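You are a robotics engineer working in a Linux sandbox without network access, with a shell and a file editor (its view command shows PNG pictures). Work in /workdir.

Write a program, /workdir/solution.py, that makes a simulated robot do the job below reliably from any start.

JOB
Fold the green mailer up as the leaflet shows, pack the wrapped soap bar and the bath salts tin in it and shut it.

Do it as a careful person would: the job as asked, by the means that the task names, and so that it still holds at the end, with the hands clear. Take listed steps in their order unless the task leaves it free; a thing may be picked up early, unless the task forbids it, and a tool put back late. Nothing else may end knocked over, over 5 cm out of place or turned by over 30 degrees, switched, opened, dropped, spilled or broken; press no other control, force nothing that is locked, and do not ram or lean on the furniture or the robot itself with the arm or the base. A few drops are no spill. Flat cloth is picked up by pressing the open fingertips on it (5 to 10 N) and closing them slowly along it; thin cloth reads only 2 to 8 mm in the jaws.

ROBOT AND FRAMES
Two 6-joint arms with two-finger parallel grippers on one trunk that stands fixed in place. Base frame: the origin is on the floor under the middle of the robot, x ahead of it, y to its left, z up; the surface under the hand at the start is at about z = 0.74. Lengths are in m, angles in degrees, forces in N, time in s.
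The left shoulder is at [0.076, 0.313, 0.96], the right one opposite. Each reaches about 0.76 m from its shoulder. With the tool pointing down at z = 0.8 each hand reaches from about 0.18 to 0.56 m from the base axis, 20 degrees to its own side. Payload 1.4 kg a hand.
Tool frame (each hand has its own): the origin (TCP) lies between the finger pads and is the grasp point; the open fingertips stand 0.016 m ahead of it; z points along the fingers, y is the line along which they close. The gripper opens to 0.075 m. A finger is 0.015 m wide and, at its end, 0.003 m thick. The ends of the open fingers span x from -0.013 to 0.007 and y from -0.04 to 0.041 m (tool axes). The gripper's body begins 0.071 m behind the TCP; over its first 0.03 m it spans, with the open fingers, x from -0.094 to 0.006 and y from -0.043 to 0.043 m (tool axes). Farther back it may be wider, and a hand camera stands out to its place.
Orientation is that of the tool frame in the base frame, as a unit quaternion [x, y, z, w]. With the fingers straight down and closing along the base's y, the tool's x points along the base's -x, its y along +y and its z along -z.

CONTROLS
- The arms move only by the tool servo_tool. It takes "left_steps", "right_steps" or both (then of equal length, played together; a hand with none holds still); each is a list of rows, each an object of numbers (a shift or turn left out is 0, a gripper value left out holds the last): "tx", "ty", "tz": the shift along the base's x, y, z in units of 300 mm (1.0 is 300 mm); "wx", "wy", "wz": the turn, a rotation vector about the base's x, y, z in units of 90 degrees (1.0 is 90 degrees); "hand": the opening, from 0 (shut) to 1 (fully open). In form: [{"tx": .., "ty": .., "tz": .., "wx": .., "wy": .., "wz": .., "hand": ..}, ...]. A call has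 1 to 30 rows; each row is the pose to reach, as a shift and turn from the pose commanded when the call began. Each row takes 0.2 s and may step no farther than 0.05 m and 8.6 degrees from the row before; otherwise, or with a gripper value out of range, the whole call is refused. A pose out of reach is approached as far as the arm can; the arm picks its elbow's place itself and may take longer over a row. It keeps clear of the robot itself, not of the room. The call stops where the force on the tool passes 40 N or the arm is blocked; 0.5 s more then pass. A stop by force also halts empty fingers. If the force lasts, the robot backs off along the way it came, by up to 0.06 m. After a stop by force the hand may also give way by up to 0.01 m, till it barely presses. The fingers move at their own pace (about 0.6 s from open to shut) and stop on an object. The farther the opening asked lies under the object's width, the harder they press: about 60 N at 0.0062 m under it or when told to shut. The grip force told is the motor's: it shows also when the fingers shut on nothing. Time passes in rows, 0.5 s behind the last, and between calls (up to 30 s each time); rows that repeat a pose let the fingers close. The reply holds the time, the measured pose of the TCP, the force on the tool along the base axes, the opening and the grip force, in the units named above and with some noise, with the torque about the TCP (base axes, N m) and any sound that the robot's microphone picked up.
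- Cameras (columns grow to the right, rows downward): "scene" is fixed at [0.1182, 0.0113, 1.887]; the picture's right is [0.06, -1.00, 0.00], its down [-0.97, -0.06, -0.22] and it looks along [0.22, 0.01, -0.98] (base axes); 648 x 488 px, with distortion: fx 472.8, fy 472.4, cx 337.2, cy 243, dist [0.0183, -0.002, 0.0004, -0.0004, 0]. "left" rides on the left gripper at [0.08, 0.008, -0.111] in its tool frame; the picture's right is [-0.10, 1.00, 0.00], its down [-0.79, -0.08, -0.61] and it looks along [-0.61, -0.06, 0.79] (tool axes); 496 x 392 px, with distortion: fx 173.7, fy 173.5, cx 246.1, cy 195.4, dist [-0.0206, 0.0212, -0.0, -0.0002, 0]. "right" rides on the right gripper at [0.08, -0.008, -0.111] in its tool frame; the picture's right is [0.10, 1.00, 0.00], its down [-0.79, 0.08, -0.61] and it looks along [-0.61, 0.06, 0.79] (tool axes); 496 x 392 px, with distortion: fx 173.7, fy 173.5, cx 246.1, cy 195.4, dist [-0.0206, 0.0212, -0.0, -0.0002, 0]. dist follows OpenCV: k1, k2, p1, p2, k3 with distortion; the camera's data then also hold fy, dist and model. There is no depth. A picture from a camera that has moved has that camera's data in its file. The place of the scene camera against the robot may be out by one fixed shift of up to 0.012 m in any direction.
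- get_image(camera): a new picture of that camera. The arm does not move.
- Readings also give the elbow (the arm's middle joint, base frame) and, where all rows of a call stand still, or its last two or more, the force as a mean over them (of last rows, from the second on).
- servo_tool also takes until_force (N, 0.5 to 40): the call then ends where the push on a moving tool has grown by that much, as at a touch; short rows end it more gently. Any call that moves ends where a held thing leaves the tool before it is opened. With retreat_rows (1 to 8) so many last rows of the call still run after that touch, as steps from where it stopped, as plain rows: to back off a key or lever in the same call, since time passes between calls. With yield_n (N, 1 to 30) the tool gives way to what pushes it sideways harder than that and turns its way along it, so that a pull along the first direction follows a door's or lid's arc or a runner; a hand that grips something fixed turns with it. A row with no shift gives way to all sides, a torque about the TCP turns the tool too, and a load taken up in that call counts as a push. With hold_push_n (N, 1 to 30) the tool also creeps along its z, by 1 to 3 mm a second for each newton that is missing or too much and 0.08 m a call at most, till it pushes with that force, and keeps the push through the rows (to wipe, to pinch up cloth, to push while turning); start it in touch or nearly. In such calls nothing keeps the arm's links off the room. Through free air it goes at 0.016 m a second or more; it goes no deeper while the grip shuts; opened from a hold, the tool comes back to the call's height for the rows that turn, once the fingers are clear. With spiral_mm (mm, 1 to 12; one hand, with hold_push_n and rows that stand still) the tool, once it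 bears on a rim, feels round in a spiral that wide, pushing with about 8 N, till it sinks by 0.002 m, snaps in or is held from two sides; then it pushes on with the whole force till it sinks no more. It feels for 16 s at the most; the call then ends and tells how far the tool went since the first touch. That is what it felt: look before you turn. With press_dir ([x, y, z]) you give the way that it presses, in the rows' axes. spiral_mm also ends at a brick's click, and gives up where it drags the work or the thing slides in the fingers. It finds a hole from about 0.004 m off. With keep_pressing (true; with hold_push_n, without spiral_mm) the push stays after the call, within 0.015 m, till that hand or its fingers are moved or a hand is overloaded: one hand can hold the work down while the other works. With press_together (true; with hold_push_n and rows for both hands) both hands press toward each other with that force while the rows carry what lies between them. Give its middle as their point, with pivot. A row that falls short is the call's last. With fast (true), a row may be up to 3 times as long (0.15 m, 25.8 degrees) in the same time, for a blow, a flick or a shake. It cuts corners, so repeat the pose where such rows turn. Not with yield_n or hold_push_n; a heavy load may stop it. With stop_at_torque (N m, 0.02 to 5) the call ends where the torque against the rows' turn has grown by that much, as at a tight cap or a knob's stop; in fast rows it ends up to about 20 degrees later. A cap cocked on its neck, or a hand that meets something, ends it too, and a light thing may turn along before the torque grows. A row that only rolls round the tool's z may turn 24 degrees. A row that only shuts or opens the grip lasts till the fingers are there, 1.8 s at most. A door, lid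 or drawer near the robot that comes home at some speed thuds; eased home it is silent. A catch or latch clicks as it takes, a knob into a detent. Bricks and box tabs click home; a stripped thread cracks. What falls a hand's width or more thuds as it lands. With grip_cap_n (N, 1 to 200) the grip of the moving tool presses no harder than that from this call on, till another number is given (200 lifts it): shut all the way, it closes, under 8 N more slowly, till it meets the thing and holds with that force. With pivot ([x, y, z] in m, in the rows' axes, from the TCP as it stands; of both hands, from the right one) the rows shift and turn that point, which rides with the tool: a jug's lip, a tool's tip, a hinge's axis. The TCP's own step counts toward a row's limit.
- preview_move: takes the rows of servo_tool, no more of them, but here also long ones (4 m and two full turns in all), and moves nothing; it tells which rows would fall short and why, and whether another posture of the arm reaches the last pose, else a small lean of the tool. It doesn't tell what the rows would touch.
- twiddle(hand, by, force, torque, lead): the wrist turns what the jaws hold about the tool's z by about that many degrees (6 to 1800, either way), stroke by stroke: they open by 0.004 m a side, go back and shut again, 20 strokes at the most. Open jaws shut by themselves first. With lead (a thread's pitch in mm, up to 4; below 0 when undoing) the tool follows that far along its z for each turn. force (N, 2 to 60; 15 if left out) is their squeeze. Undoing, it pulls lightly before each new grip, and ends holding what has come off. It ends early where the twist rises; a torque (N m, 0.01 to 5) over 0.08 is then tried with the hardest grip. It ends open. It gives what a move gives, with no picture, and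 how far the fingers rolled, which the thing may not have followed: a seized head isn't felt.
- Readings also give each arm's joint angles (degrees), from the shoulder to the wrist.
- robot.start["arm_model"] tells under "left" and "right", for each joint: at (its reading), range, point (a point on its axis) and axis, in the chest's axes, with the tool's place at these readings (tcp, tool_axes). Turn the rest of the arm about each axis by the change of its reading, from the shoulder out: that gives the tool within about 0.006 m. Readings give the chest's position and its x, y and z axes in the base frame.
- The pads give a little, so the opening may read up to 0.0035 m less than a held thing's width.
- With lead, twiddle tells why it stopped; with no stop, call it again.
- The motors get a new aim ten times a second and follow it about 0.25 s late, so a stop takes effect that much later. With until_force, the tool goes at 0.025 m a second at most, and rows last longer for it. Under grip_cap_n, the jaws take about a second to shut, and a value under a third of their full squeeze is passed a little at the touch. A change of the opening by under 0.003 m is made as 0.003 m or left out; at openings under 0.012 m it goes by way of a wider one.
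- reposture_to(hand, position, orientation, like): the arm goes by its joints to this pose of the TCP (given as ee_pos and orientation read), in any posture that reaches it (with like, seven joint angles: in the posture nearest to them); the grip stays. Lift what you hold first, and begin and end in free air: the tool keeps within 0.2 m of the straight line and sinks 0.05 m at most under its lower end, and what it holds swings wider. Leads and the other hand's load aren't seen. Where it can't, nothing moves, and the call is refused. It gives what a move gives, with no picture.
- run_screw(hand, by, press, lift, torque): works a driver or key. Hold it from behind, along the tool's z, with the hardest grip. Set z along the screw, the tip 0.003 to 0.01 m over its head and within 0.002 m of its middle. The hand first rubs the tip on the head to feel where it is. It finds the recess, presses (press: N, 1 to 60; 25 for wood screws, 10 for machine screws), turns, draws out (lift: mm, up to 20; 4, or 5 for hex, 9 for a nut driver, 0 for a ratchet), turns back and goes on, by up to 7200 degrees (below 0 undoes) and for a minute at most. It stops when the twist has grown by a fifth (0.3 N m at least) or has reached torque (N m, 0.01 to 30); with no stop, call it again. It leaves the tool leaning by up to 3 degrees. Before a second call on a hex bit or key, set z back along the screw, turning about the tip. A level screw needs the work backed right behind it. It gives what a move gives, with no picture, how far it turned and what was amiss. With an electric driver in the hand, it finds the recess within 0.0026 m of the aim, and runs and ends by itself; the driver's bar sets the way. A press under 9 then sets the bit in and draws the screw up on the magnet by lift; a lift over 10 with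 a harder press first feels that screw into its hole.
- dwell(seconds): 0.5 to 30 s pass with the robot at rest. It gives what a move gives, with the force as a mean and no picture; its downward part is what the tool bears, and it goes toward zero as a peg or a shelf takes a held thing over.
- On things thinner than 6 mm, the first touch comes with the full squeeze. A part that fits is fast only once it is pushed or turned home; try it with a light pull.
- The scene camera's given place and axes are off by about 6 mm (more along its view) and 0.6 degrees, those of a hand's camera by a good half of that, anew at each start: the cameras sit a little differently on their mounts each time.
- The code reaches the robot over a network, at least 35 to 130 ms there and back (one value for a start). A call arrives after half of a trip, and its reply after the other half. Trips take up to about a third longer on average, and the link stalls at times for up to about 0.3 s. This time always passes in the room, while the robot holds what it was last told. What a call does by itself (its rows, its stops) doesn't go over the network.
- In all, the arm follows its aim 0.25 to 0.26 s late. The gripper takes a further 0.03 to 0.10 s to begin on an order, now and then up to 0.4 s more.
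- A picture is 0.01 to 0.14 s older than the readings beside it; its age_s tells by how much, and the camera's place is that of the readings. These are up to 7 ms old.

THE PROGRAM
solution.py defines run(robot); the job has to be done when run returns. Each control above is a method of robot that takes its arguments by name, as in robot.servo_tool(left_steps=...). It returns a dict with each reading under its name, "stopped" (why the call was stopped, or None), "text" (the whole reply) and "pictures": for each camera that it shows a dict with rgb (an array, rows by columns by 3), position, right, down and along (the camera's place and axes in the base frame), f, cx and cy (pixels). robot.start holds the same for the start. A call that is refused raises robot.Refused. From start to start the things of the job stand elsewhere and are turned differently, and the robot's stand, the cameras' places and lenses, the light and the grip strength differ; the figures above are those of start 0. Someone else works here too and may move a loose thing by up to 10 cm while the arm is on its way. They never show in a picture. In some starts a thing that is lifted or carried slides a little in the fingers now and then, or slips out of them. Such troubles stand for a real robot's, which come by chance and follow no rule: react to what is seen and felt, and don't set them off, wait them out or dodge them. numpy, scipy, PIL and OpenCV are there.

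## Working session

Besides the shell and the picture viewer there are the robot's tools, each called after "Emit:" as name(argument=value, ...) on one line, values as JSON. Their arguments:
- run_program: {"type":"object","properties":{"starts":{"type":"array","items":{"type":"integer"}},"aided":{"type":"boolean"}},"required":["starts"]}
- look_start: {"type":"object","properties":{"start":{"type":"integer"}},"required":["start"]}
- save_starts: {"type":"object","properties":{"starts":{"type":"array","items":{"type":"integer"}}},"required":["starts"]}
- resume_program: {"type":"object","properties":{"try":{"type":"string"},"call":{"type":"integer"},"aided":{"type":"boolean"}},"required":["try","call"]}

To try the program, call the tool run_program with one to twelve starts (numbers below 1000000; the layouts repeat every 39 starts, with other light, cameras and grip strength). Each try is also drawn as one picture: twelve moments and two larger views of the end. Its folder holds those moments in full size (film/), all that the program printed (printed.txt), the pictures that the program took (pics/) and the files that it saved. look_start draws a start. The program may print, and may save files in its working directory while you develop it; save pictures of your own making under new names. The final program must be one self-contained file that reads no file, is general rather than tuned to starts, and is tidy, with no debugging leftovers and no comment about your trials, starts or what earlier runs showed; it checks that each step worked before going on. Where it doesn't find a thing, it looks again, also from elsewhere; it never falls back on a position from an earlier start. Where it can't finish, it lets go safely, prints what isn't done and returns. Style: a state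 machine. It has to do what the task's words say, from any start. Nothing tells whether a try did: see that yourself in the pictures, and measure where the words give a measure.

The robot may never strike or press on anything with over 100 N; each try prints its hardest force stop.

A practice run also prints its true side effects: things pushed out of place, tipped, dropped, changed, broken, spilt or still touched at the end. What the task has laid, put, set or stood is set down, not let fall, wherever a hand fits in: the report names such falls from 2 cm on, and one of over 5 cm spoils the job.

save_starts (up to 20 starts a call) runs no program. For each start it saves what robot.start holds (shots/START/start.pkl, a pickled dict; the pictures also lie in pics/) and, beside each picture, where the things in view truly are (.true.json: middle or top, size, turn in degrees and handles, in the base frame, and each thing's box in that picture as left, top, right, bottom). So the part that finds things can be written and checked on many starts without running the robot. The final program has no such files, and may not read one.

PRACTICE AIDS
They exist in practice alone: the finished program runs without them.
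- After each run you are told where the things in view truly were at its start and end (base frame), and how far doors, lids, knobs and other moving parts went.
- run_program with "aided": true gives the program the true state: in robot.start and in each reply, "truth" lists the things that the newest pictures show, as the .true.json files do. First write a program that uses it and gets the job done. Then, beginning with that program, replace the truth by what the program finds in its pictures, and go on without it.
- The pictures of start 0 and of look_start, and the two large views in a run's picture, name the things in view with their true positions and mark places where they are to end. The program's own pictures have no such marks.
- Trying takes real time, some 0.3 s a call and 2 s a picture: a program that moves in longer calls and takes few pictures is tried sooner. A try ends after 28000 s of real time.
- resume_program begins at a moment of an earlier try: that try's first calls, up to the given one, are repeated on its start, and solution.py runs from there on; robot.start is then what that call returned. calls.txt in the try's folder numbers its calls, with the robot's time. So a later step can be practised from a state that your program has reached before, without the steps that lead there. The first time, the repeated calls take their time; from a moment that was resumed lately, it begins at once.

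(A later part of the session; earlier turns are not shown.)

View /workdir/tmp/m.png

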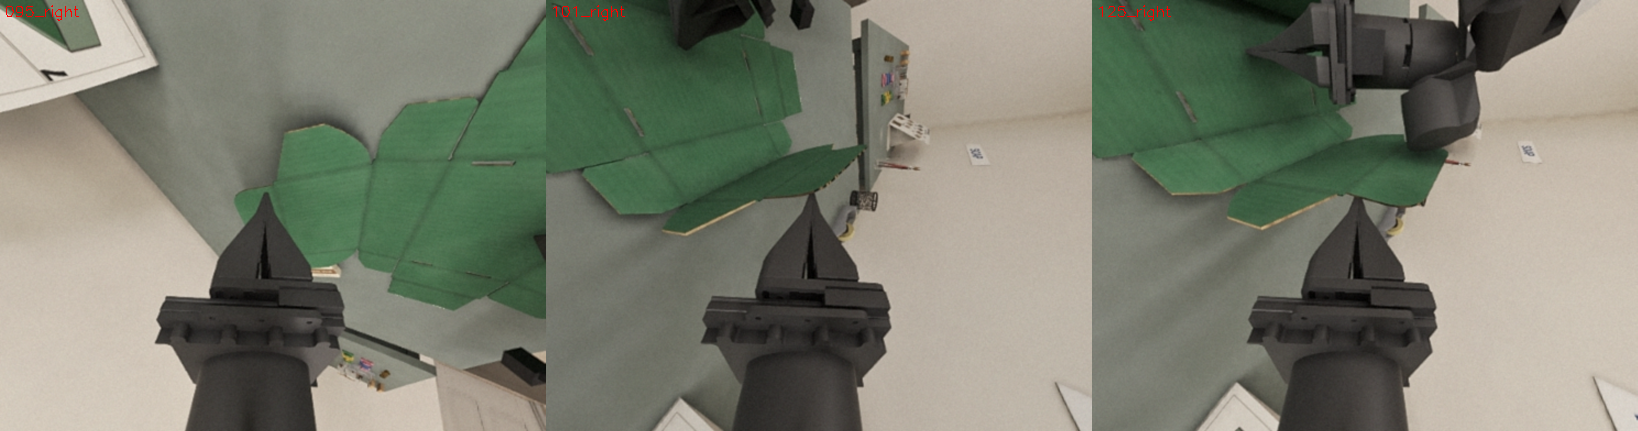

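```bash
cd /workdir && ls && wc -l src/*.py && cat src/a_geo.py src/b_cam.py
```

```text
exp
last
lg
mk.py
pics
runs
shots
solution.py
src
start0
tmp
  106 src/a_geo.py
   53 src/b_cam.py
  110 src/c_arm.py
  140 src/d_rig.py
   95 src/e_model.py
  153 src/f_see.py
   53 src/g_job.py
   85 src/h_fold.py
  795 total
import numpy as np
import cv2
from scipy.optimize import least_squares
from scipy.spatial.transform import Rotation

TABLE = 0.740                 # height of the table top
CARD = 0.002                  # thickness of the board
SIDES = ('left', 'right')
UP = np.array([0.0, 0.0, 1.0])
DOWN = np.diag([-1.0, 1.0, -1.0])      # fingers straight down, camera toward the robot


class Trouble(Exception):
    """A step did not work."""


# ---------------------------------------------------------------- geometry

def vec(*a):
    return np.array(a, float)


def mm(*a):
    return np.array(a, float) / 1000


def unit(v):
    return np.asarray(v, float) / (np.linalg.norm(v) + 1e-12)


def skew(a):
    return np.array([[0, -a[2], a[1]], [a[2], 0, -a[0]], [-a[1], a[0], 0]], float)


def spin(w):
    """Rotation matrix of a rotation vector."""
    return cv2.Rodrigues(np.asarray(w, float))[0]


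def rotvec(R):
    return Rotation.from_matrix(R).as_rotvec()


def turn(axis, degrees):
    return spin(unit(axis) * np.radians(degrees))


def rx(degrees):
    return turn((1, 0, 0), degrees)


def ry(degrees):
    return turn((0, 1, 0), degrees)


def rz(degrees):
    return turn((0, 0, 1), degrees)


def wrap(degrees):
    return (degrees + 180) % 360 - 180


def heading(v):
    return np.degrees(np.arctan2(v[1], v[0]))


def aim(z, x):
    """The tool's axes with the fingers along z and the camera side toward x."""
    z = unit(z)
    x = unit(np.asarray(x, float) - z * np.dot(x, z))
    return np.column_stack([x, np.cross(z, x), z])


class Pose:
    """A rigid transform; pose @ pose chains them, pose(points) maps points."""

    def __init__(self, t=(0, 0, 0), R=None):
        self.t = np.array(t, float)
        self.R = np.eye(3) if R is None else R

    def __matmul__(self, other):
        return Pose(self.R @ other.t + self.t, self.R @ other.R)

    def __call__(self, points):
        return points @ self.R.T + self.t

    def inverse(self):
        return Pose(-self.R.T @ self.t, self.R.T)

    def nudged(self, x):
        """Shifted by x[:3] and turned about its origin by x[3:], in the outer axes."""
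        return Pose(self.t + x[:3], spin(x[3:]) @ self.R)

    def minus(self, other):
        return np.r_[self.t - other.t, rotvec(self.R @ other.R.T)]


def sin(degrees):
    return np.sin(np.radians(degrees))


def cos(degrees):
    return np.cos(np.radians(degrees))


# ---------------------------------------------------------------- pictures

class View:
    """A picture with its lens and its camera's pose."""

    def __init__(self, picture, name):
        self.name = name
        self.rgb = picture['rgb']
        self.h, self.w = self.rgb.shape[:2]
        axes = np.column_stack([picture['right'], picture['down'], picture['along']])
        self.told = Pose(picture['position'], Rotation.from_matrix(axes).as_matrix())
        self.pose = self.told
        self.f = vec(picture['f'], picture.get('fy', picture['f']))
        self.c = vec(picture['cx'], picture['cy'])
        self.k = np.array(picture.get('dist', np.zeros(5)), float)
        self.colour = self.rgb.astype(np.float32)
        soft = cv2.GaussianBlur(self.colour, (0, 0), 0.7)
        self.soft = soft
        self.green = (soft[..., 1] - (soft[..., 0] + soft[..., 2]) / 2) / (soft.sum(-1) + 30)

    def lens(self, P):
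        z = np.maximum(P[..., 2], 1e-3)
        x, y = np.clip(P[..., 0] / z, -2.2, 2.2), np.clip(P[..., 1] / z, -2.2, 2.2)
        r2, k = x * x + y * y, self.k
        g = 1 + r2 * (k[0] + r2 * (k[1] + r2 * k[4]))
        u = x * g + 2 * k[2] * x * y + k[3] * (r2 + 2 * x * x)
        v = y * g + k[2] * (r2 + 2 * y * y) + 2 * k[3] * x * y
        return np.stack([u, v], -1) * self.f + self.c

    def project(self, points, pose=None):
        pose = pose or self.pose
        return self.lens((points - pose.t) @ pose.R)

    def inside(self, uv, border=0):
        return (uv >= border).all(-1) & (uv <= vec(self.w, self.h) - 1 - border).all(-1)

    def rays(self, uv):
        K = np.array([[self.f[0], 0, self.c[0]], [0, self.f[1], self.c[1]], [0, 0, 1]])
        flat = cv2.undistortPointsIter(np.asarray(uv, float).reshape(-1, 1, 2), K, self.k, None, None,
                                       (cv2.TERM_CRITERIA_COUNT, 20, 0)).reshape(-1, 2)
        return np.column_stack([flat, np.ones(len(flat))]) @ self.pose.R.T

    def on_level(self, uv, z):
        rays = self.rays(uv)
        return self.pose.t + rays * ((z - self.pose.t[2]) / rays[:, 2])[:, None]


def sample(image, uv):
    """The image's values at an array of places of shape (rows, columns, 2)."""
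    uv = uv.astype(np.float32)
    return cv2.remap(image, uv[..., 0], uv[..., 1], cv2.INTER_LINEAR, borderMode=cv2.BORDER_REPLICATE)
```

```bash
cd /workdir && cat src/c_arm.py src/d_rig.py
```

```text
# ---------------------------------------------------------------- the arms

JOINTS = [0, 1, 3, 4, 5, 6]                       # the joints that exist, of the seven that are read
STIFFNESS = vec(80, 80, 80, 10, 10, 10)           # N m per radian
PLAY = np.radians([0.15, 0.04, 0.0, 0.05, 0.15, 0.13])
TIP = Pose(mm(0, 0, 16))                          # the end of the fingers, from the TCP
OPENING = 0.075
BODY_FRONT, BODY_TOP = 0.172, 0.852               # the robot's own platform, which the hands keep clear of
HAND_BALLS = np.array([mm(0, 0, 0, 6), mm(80, 0, -127, 24), mm(-10, 40, -90, 8), mm(-10, -40, -90, 8),
                       mm(-90, 40, -90, 8), mm(-90, -40, -90, 8), mm(-44, 0, -150, 38), mm(-44, 0, -250, 38)])


class Arm:
    """One arm's kinematics, and the difference between where it is read to be and where it is."""

    def __init__(self, name, start):
        model, chest = start['arm_model'][name], np.array(start['chest position'])
        self.name = name
        self.side = 1 if name == 'left' else -1
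        self.at = np.radians(model['at'])[JOINTS]
        self.range = np.radians(model['range'])[JOINTS]
        self.points = np.array(model['point'])[JOINTS] + chest
        self.axes = np.array([unit(a) for a in np.array(model['axis'])[JOINTS]])
        self.cross = [skew(a) for a in self.axes]
        self.cross2 = [K @ K for K in self.cross]
        self.tcp = Pose(np.array(model['tcp']) + chest,
                        Rotation.from_matrix(np.transpose(model['tool_axes'])).as_matrix())
        self.ordered = self.reading(start)
        self.q = self.solve(self.ordered, self.at)[0]
        self.told_mount = self.ordered.inverse() @ View(start['pictures'][name], name).told
        self.lag = np.zeros(6)
        self.opening = start[name + '_width']
        self.errors = np.zeros(16)                # joint zeros, camera mount, sag
        self.tip_in_camera = self.told_mount.inverse() @ TIP

    def reading(self, reply):
        return Pose(reply[self.name + '_ee_pos'], Rotation.from_quat(reply[self.name + '_orientation']).as_matrix())

    def chain(self, q):
        """The TCP's pose, and each joint's point and axis."""
        R, t, points, axes = np.eye(3), np.zeros(3), np.zeros((6, 3)), np.zeros((6, 3))
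        sines, cosines = np.sin(q - self.at), np.cos(q - self.at)
        for i in range(6):
            points[i], axes[i] = R @ self.points[i] + t, R @ self.axes[i]
            R = R @ (np.eye(3) + sines[i] * self.cross[i] + (1 - cosines[i]) * self.cross2[i])
            t = points[i] - R @ self.points[i]
        return Pose(t, R) @ self.tcp, points, axes

    def solve(self, goal, q):
        """Joint angles near q that put the TCP at the goal, and by how far they miss it."""
        q = q.copy()
        for _ in range(50):
            pose, points, axes = self.chain(q)
            miss = np.r_[goal.t - pose.t, 0.2 * cv2.Rodrigues(goal.R @ pose.R.T)[0].ravel()]
            if np.linalg.norm(miss) < 2e-5:
                break
            J = np.vstack([np.cross(axes, pose.t - points).T, 0.2 * axes.T])
            step = np.linalg.solve(J.T @ J + 1e-6 * np.eye(6), J.T @ miss)
            q += step * min(1, 0.3 / np.abs(step).max())
            q = np.clip(q, self.range[:, 0] - 0.5, self.range[:, 1] + 0.5)
            q[2] = max(q[2], 0.0)
        return q, np.linalg.norm(miss)

    def weight(self, q):
        """The share of a full load that gravity puts on each joint."""
        pose, points, axes = self.chain(q)
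        centres = np.array([(points[1] + points[2]) / 2, (points[2] + points[3]) / 2, points[4], pose(mm(-45, 0, -100))])
        masses = vec(1.5, 1.0, 0.7, 0.6)
        torque = [axes[j] @ np.cross(masses[k:] @ (centres[k:] - points[j]), -9.8 * UP)
                  for j, k in enumerate((0, 0, 1, 2, 3, 3))]
        return np.array(torque) / vec(1, 6, 4, 1, 1, 1)

    def slack(self, q, errors):
        """True joint angles less those that are read."""
        return errors[:6] + self.weight(q) * np.r_[0, np.radians([0.15, 0.8, 0.4, 0.8]) + errors[12:], 0]

    def mount(self, errors):
        return self.told_mount.nudged(errors[6:12])

    def camera_pose(self, q, lag, errors=None):
        errors = self.errors if errors is None else errors
        return self.chain(q + self.slack(q, errors) - PLAY * lag)[0] @ self.mount(errors)

    def tip_pose(self, q=None):
        """Where the fingertips truly are."""
        return self.camera_pose(self.q if q is None else q, self.lag) @ self.tip_in_camera

    def angles_for(self, tip, q):
        """The readings at which the fingertips truly stand at this pose, and the room left to the joints' ends."""
        goal = tip @ (self.mount(self.errors) @ self.tip_in_camera).inverse()
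        true, miss = self.solve(goal, q + self.errors[:6])
        q = true - self.slack(true, self.errors)
        room = np.degrees(np.minimum(q - self.range[:, 0], self.range[:, 1] - q).min())
        balls = tip(HAND_BALLS[:, :3]) - HAND_BALLS[:, 3:]
        clear = np.maximum(balls[:, 0] - BODY_FRONT, balls[:, 2] - BODY_TOP).min()
        return q, (min(room, clear * 1000) if miss < 1e-3 else -90.0)

    def order_for(self, q, lag):
        """The order that leaves the joints at q, when each comes there in the sense of lag."""
        load = self.weight(q)
        friction = vec(0.30, 0.27, 0.0, 0.48, 0.58, 0.58) + vec(0, 0.58, 0.63, 0.25, 0.9, 0) * np.abs(load)
        droop = vec(0, 0.06, 0.04, 0.3, 1.1, 0) * load
        return q + np.radians(friction * lag - droop)

    def give(self, q, force):
        """The joint orders beyond the arm's place that make the fingertips push with this force."""
        pose, points, axes = self.chain(q)
        return np.cross(axes, pose(TIP.t) - points) @ force / STIFFNESS


# ---------------------------------------------------------------- moving

class Key:
    """A pose of the fingertips on a path, with the opening (m) and the push (N) to have there."""

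    def __init__(self, t, R, grip=None, push=(0, 0, 0), wait=0, speed=None):
        self.pose = Pose(t, R)
        self.grip, self.push, self.wait, self.speed = grip, np.array(push, float), wait, speed


class Rig:
    """Both arms, moved by the true place of their fingertips, and the cameras."""

    def __init__(self, robot):
        self.robot = robot
        self.reply = robot.start
        self.arms = {name: Arm(name, robot.start) for name in SIDES}
        self.keys = {name: self.here(name) for name in SIDES}
        self.scene_pose = View(robot.start['pictures']['scene'], 'scene').told
        self.clicks = 0

    def tip(self, name):
        return self.arms[name].tip_pose()

    def here(self, name):
        pose = self.tip(name)
        return Key(pose.t, pose.R)

    def width(self, name):
        return self.reply[name + '_width']

    def look(self, name):
        view = View(self.robot.get_image(camera=name)['pictures'][name], name)
        if name == 'scene':
            view.pose = self.scene_pose
        else:
            arm = self.arms[name]
            view.q, view.lag = arm.solve(view.told @ arm.told_mount.inverse(), arm.q)[0], arm.lag.copy()
            view.pose = arm.camera_pose(view.q, view.lag)
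        return view

    def rows(self, paths, speed):
        """The paths cut into rows of 0.2 s: for each hand a list of (pose, grip, push)."""
        rows = {name: [] for name in paths}
        last = {name: self.keys[name] for name in paths}
        for i in range(max(len(path) for path in paths.values())):
            keys = {name: path[min(i, len(path) - 1)] for name, path in paths.items()}
            steps = {name: keys[name].pose.minus(last[name].pose) for name in paths}
            pace = 0.2 * min(key.speed or speed for key in keys.values())
            count = max(max(np.linalg.norm(s[:3]) / pace, np.linalg.norm(s[3:]) / min(0.12, 8 * pace))
                        for s in steps.values())
            count, wait = max(1, int(np.ceil(count))), max(key.wait for key in keys.values())
            for name, key in keys.items():
                for k in [*range(1, count + 1), *[count] * wait]:
                    share = k / count
                    rows[name].append((last[name].pose.nudged(steps[name] * share), key.grip,
                                       last[name].push + (key.push - last[name].push) * share))
            last = keys
        return rows

    def room(self, name, keys, q=None):
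        """The least room (degrees) that the joints have to their ends at these keys."""
        arm, least = self.arms[name], 90.0
        q = arm.q if q is None else q
        for key in keys:
            q, room = arm.angles_for(key.pose, q)
            least = min(least, room)
        return least

    def orders(self, name, rows):
        """TCP orders for these rows, with the joints' friction and the push allowed for."""
        arm = self.arms[name]
        q, lag, orders = arm.q, arm.lag.copy(), []
        for pose, grip, push in rows:
            new, room = arm.angles_for(pose, q)
            if room < 1.5:
                raise Trouble(f'the {name} hand cannot reach {np.round(pose.t, 3)}')
            moving = np.abs(new - q) > 3e-4
            lag = np.where(moving, np.sign(new - q), lag)
            q = np.where(moving, new, q)
            orders.append((arm.chain(arm.order_for(new, lag) + arm.give(new, push))[0], grip))
        arm.lag = lag
        return orders

    def move(self, speed=0.15, settle=1, squeeze=None, **paths):
        """Takes the hands through their keys together; squeeze (N) caps their grip from now on."""
        paths = {name: path if isinstance(path, list) else [path] for name, path in paths.items()}
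        rows = self.rows(paths, speed)
        orders = {name: self.orders(name, r + r[-1:] * settle) for name, r in rows.items()}
        for name, path in paths.items():
            self.keys[name] = path[-1]
        self.send(orders, {'grip_cap_n': squeeze} if squeeze else {})

    def trim(self, name, ways=np.eye(3), tolerance=0.0015, most=0.012):
        """Orders the hand beyond its last key, along these directions, till the fingertips have got there."""
        key, extra = self.keys[name], np.zeros(3)
        for _ in range(3):
            miss = (ways @ (key.pose.t - self.tip(name).t)) @ ways
            if np.linalg.norm(miss) < tolerance:
                break
            extra += 0.8 * miss
            extra *= min(1, most / np.linalg.norm(extra))
            self.move(**{name: Key(key.pose.t + extra, key.pose.R, push=key.push)})

    def send(self, orders, options):
        split = {name: [] for name in orders}
        last = {name: self.arms[name].ordered for name in orders}
        for row in zip(*orders.values()):
            steps = [pose.minus(last[name]) for name, (pose, _) in zip(orders, row)]
            count = int(max(max(np.linalg.norm(s[:3]) / 0.048, np.linalg.norm(s[3:]) / 0.145) for s in steps)) + 1
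            for name, step, (pose, grip) in zip(orders, steps, row):
                split[name] += [(last[name].nudged(step * k / count), grip) for k in range(1, count + 1)]
                last[name] = pose
        total = len(next(iter(split.values())))
        for first in range(0, total, 30):
            call = dict(options)
            for name, rows in split.items():
                arm, steps = self.arms[name], []
                for pose, grip in rows[first:first + 30]:
                    step = pose.minus(arm.ordered) / np.repeat([0.3, np.pi / 2], 3)
                    steps.append(dict(zip(('tx', 'ty', 'tz', 'wx', 'wy', 'wz'), map(float, step))))
                    if grip is not None:
                        steps[-1]['hand'] = float(np.clip(grip / OPENING, 0, 1))
                call[name + '_steps'] = steps
                arm.ordered = pose
            self.take(self.robot.servo_tool(**call))
            short = 'out of reach' in self.reply['text']
            if self.reply['stopped'] or short:
                for name in split:
                    self.arms[name].ordered = self.arms[name].reading(self.reply)
                    self.keys[name] = self.here(name)
                raise Trouble(f"a move was stopped: {self.reply['stopped'] or 'out of reach'}")

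    def take(self, reply):
        self.reply = reply
        self.clicks += reply['text'].lower().count('click')
        for arm in self.arms.values():
            arm.q = arm.solve(arm.reading(reply), np.radians(reply[arm.name + '_joint angles'])[JOINTS])[0]
```

```bash
cd /workdir && cat src/e_model.py src/g_job.py src/h_fold.py
```

```text
# ---------------------------------------------------------------- the mailer's shape

def _panels():
    """The flat blank in mm, x to the right and y toward the lid.

    For each panel: the panel it hangs on, a point of its crease, the crease's axis, its outline.
    """
    ear = [(88.4, 58.5), (137, 58.5), (139.5, 61), (139.5, 101), (115, 114.5), (88.4, 116.5)]
    notch = [(-10.5, -117.6), (-7.4, -110.2), (0, -107.1), (7.4, -110.2), (10.5, -117.6)]
    corner = [(77.7, 227.3), (77.7, 263), (76, 271.5), (71.2, 279), (64, 283.8), (55.5, 285.5)]
    panels = {
        'base': (None, None, None, [(-90.8, -56), (90.8, -56), (90.8, 56), (-90.8, 56)]),
        'front': ('base', (0, -56), (-1, 0), [(-88.4, -56), (-88.4, -117.6), *notch, (88.4, -117.6), (88.4, -56)]),
        'back': ('base', (0, 56), (1, 0), [(-88.4, 56), (88.4, 56), (88.4, 118), (-88.4, 118)]),
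        'lid': ('back', (0, 118), (1, 0), [(-82.6, 118), (82.6, 118), (82.6, 227.3), (-82.6, 227.3)]),
        'tuck': ('lid', (0, 227.3), (1, 0), corner + [(-x, y) for x, y in corner[::-1]])}
    for side, s in (('R', 1), ('L', -1)):
        for name, parent, x, outline in (
                ('outer', 'base', 90.8, [(90.8, -56), (152.8, -56), (152.8, 56), (90.8, 56)]),
                ('top', 'outer' + side, 152.8, [(152.8, -53.6), (157.6, -53.6), (157.6, 53.6), (152.8, 53.6)]),
                ('inner', 'top' + side, 157.6, [(157.6, -53.6), (217, -50.5), (217, 50.5), (157.6, 53.6)]),
                ('earF', 'front', 88.4, [(x, -y) for x, y in ear[::-1]]),
                ('earB', 'back', 88.4, ear),
                ('wing', 'lid', 82.6, [(82.6, 122), (95, 124), (110, 134), (124, 150), (135.5, 167), (135.5, 204),
                                       (82.6, 223.5)])):
            panels[name + side] = (parent, (s * x, 0), (0, -s), [(s * a, b) for a, b in outline[::s]])
    return panels


PANELS = _panels()
NAMES = list(PANELS)
OUTLINE = {name: np.array([mm(x, y, 0) for x, y in panel[3]]) for name, panel in PANELS.items()}


def _along(outline, step):
    """Points along an outline, and its direction at each."""
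    points, ways = [], []
    for a, b in zip(outline, np.roll(outline, -1, 0)):
        count = max(1, int(np.linalg.norm(b - a) / step))
        points += [a + (b - a) * (k + 0.5) / count for k in range(count)]
        ways += [unit(b - a)] * count
    return np.array(points), np.array(ways)


_RIMS = [_along(OUTLINE[name], 0.005) for name in NAMES]
RIM, RIM_WAY = (np.vstack(part) for part in zip(*_RIMS))
RIM_PANEL = np.concatenate([np.full(len(points), i) for i, (points, _) in enumerate(_RIMS)])
FINE_OUTLINE = {name: np.array([a + (b - a) * k / 4 for a, b in zip(Q, np.roll(Q, -1, 0)) for k in range(4)])
                for name, Q in OUTLINE.items()}


class Mailer:
    """The mailer's pose and the angle of each crease, in degrees from flat."""

    def __init__(self, pose, angles=None):
        self.pose = pose
        self.angles = {name: 0.0 for name in NAMES[1:]} | (angles or {})
        self.panels = {'base': pose}
        for name, (parent, point, axis, _) in list(PANELS.items())[1:]:
            R, point = turn((*axis, 0), self.angles[name]), mm(*point, 0)
            self.panels[name] = self.panels[parent] @ Pose(point - R @ point, R)

    @staticmethod
    def lying(x, y, yaw, angles=None):
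        return Mailer(Pose((x, y, TABLE + CARD / 2), rz(yaw)), angles)

    @property
    def yaw(self):
        return heading(self.pose.R[:, 0])

    def folded(self, **angles):
        return Mailer(self.pose, self.angles | angles)

    def at(self, x, y, z=0.0, panel='base'):
        """The place of a point given in mm in a panel's flat coordinates."""
        return self.panels[panel](mm(x, y, z))

    def way(self, x, y, z=0.0, panel='base'):
        return self.panels[panel].R @ vec(x, y, z)

    def rim(self, chosen=slice(None)):
        R = np.array([self.panels[name].R for name in NAMES])[RIM_PANEL[chosen]]
        t = np.array([self.panels[name].t for name in NAMES])[RIM_PANEL[chosen]]
        return np.einsum('nij,nj->ni', R, RIM[chosen]) + t, np.einsum('nij,nj->ni', R, RIM_WAY[chosen])

    def silhouette(self, view, names=NAMES):
        mask = np.zeros((view.h, view.w), np.uint8)
        for name in names:
            points = (view.pose.inverse() @ self.panels[name])(FINE_OUTLINE[name])
            points = points[points[:, 2] > 0.01]
            if len(points) > 2:
                cv2.fillPoly(mask, [np.round(view.lens(points) * 16).astype(np.int32)], 1, shift=4)
        return mask


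# ---------------------------------------------------------------- the job

HAND = {-1: 'left', 1: 'right'}
CREASE = 0.8                  # a crease's stiffness, in N m per radian and metre
YIELD, SET = 15.0, 0.6        # a crease keeps about this share of what it is bent beyond this angle
CREASE_LENGTH = {name: np.ptp(OUTLINE[name] @ vec(*PANELS[name][2], 0)) for name in NAMES[1:]}


def steps(first, last, size):
    return np.linspace(first, last, max(1, int(np.ceil(abs(last - first) / size))) + 1)


def hand_axes(yaw, out=0.0, roll=0.0):
    """Fingers down with the camera on the side opposite the heading yaw; out tilts them toward that heading."""
    return rz(yaw) @ ry(-out) @ rx(roll) @ DOWN


class Job:
    def __init__(self, robot):
        self.rig = Rig(robot)
        self.box = None

    def park_key(self, name, grip=None):
        side = self.rig.arms[name].side
        return Key((0.27, side * 0.36, 0.95), hand_axes(-side * 25), grip)

    def park(self, *names, grip=None):
        self.rig.move(speed=0.2, settle=1, **{name: self.park_key(name, grip) for name in names or SIDES})

    def survey(self):
        rig = self.rig
        self.park(grip=OPENING)
        views = [rig.look(name) for name in ('scene', *SIDES)]
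        blank, score = search_blank(views)
        note('search', blank.pose.t, blank.yaw, score)
        shots = []
        for name in SIDES:
            side = rig.arms[name].side
            for x, y, z, yaw, out, roll in ((0.33, 0.10, 0.92, -20, 0, 0), (0.30, 0.02, 0.86, 10, 20, -15),
                                            (0.40, 0.02, 0.87, -50, 15, 15), (0.36, -0.03, 0.86, -90, 25, 0),
                                            (0.28, 0.04, 0.85, -100, -5, -15), (0.38, 0.12, 0.85, -110, 10, 25),
                                            (0.35, 0.14, 0.85, -45, -10, -10)):
                rig.move(speed=0.2, settle=2, **{name: Key((x, side * y, z), hand_axes(side * yaw, out, side * roll))})
                shots.append(rig.look(name))
            self.park(name)
        self.box = calibrate(rig, blank, shots)
        scene = rig.look('scene')
        if locate_camera(scene, self.box, (16, 10, 5, 3, 3)) is not None:
            rig.scene_pose = scene.pose
        note('blank', self.box.pose.t, self.box.yaw, 'scene', scene.pose.minus(scene.told))
        return shots


    # ------------------------------------------------------------ hand poses about the mailer

    def axes(self, s, lean):
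        """The axes of the hand on side s, for lean = (outward, toward the robot, twist).

        Upright and untwisted, the fingers close across the mailer's width and the camera is toward the robot;
        twisted by 90 degrees, the camera is on the hand's own side.
        """
        return self.box.pose.R @ rx(lean[1]) @ ry(s * lean[0]) @ rz(s * lean[2]) @ aim(-UP, (0, -1, 0))

    def key(self, s, x, y, z, lean, grip=0.0, **more):
        """A key at a place given in mm in the mailer's axes, with x counted toward the hand's own side."""
        return Key(self.box.at(s * x, y, z), self.axes(s, lean), grip, **more)

    def go(self, s, keys, **more):
        self.rig.move(**{HAND[s]: keys}, **more)

    def ready(self, s, grip=0.0):
        return self.key(s, 215, -30, 150, (25, 10, 45), grip)

    @staticmethod
    def backed(key, by):
        """The key drawn back along the fingers."""
        return Key(key.pose(vec(0, 0, -by)), key.pose.R, key.grip)

    def pin(self, s, x, y, lean, force, via=()):
        """Holds the base down with the shut fingers."""
        self.go(s, [*via, self.key(s, x, y, 40, lean), self.key(s, x, y, 12, lean),
                    self.key(s, x, y, 3, lean, speed=0.04), self.key(s, x, y, 1, lean, push=-force * UP, wait=1)])

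    def let_up(self, s):
        """The keys that take the pressing fingers off without dragging what they press on."""
        pose = self.rig.tip(HAND[s])
        return [Key(pose.t, pose.R, push=self.rig.keys[HAND[s]].push / 3), Key(pose.t + 0.015 * UP, pose.R)]

    # ------------------------------------------------------------ folding

    def tip_up(self, s, panel, edge, normal, lean, stages, force):
        """Bends an edge up off the table by friction: the overhanging fingers push against it and rise quickly.

        stages are the creases' angles on the way.
        """
        box, R = self.box, self.axes(s, lean)
        out = box.way(*unit((s * normal[0], normal[1], 0)))

        def key(point, gap, push=0.0, down=0.0, speed=0.03, wait=0):
            return Key(point + out * gap / 1000, R, 0.0, -push * out - down * UP, wait, speed)

        now = box.at(s * edge[0], edge[1], 0, panel)
        below = (now[2] - TABLE - 0.002) * UP
        foot, path = now - below, [box.folded(**stage).at(s * edge[0], edge[1], 0, panel) - below for stage in stages]
        gap = 2 + 1000 * below[2] * 0.3
        self.go(s, [key(foot + 0.06 * UP, gap + 9, speed=None), key(foot + 0.012 * UP, gap + 9, speed=0.1),
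                    key(foot, gap + 8), key(foot, gap + 8, 0, 3)])
        self.go(s, [key(foot, 2, force, 3), key(foot, 2, force, 0.5, wait=1)])
        self.go(s, [*[key(point, 2, force, speed=0.07) for point in path], key(path[-1], 2, force, wait=1),
                    key(path[-1], 6, speed=0.1), key(path[-1], 30, speed=0.1)])

    def on_face(self, s, panel, point, leans, angle, rest, gap=0.0, speed=0.06):
        """The key at which the shut fingers hold a panel at this angle by its outer face."""
        bent = self.box.folded(**{panel: angle})
        lean = [np.interp(angle, list(leans), column) for column in np.transpose(list(leans.values()))]
        _, crease, axis, outline = PANELS[panel]
        lever = abs(np.cross((*axis, 0), mm(*point, 0) - mm(*crease, 0))[2])
        sprung = np.clip(angle - rest, 0, YIELD + (1 - SET) * (angle - YIELD)) if angle > 0 else 0
        force = CREASE * CREASE_LENGTH[panel] * np.radians(sprung) / lever
        return Key(bent.at(*point, -3.5 - gap, panel), self.axes(s, lean), 0.0, force * bent.way(0, 0, 1, panel),
                   speed=speed)

    def press_over(self, s, panel, point, leans, start, end):
        """With the fingers behind a panel: folds it from start to end, and lets it spring back gently."""
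        rest, sprung_to = self.box.angles[panel], SET * (end - YIELD) - 22
        self.go(s, [self.on_face(s, panel, point, leans, a, rest) for a in steps(start, end, 8)])
        self.rig.trim(HAND[s], self.box.folded(**{panel: end}).way(0, 0, 1, panel)[None])
        self.peek(s, f'pressed {panel} {end}')
        back = [self.on_face(s, panel, point, leans, a, sprung_to + 22, speed=0.09) for a in steps(end, sprung_to, 10)]
        self.go(s, [*back, self.backed(back[-1], 0.07)])

    def fold(self, s, panel, point, leans, end):
        """Reaches behind a panel that stands off the table and folds it to this angle."""
        rest = self.box.angles[panel]
        behind = self.on_face(s, panel, point, leans, rest - 6, rest, gap=8)
        self.go(s, [self.backed(behind, 0.07), behind], settle=0)
        self.press_over(s, panel, point, leans, rest - 6, end)
```

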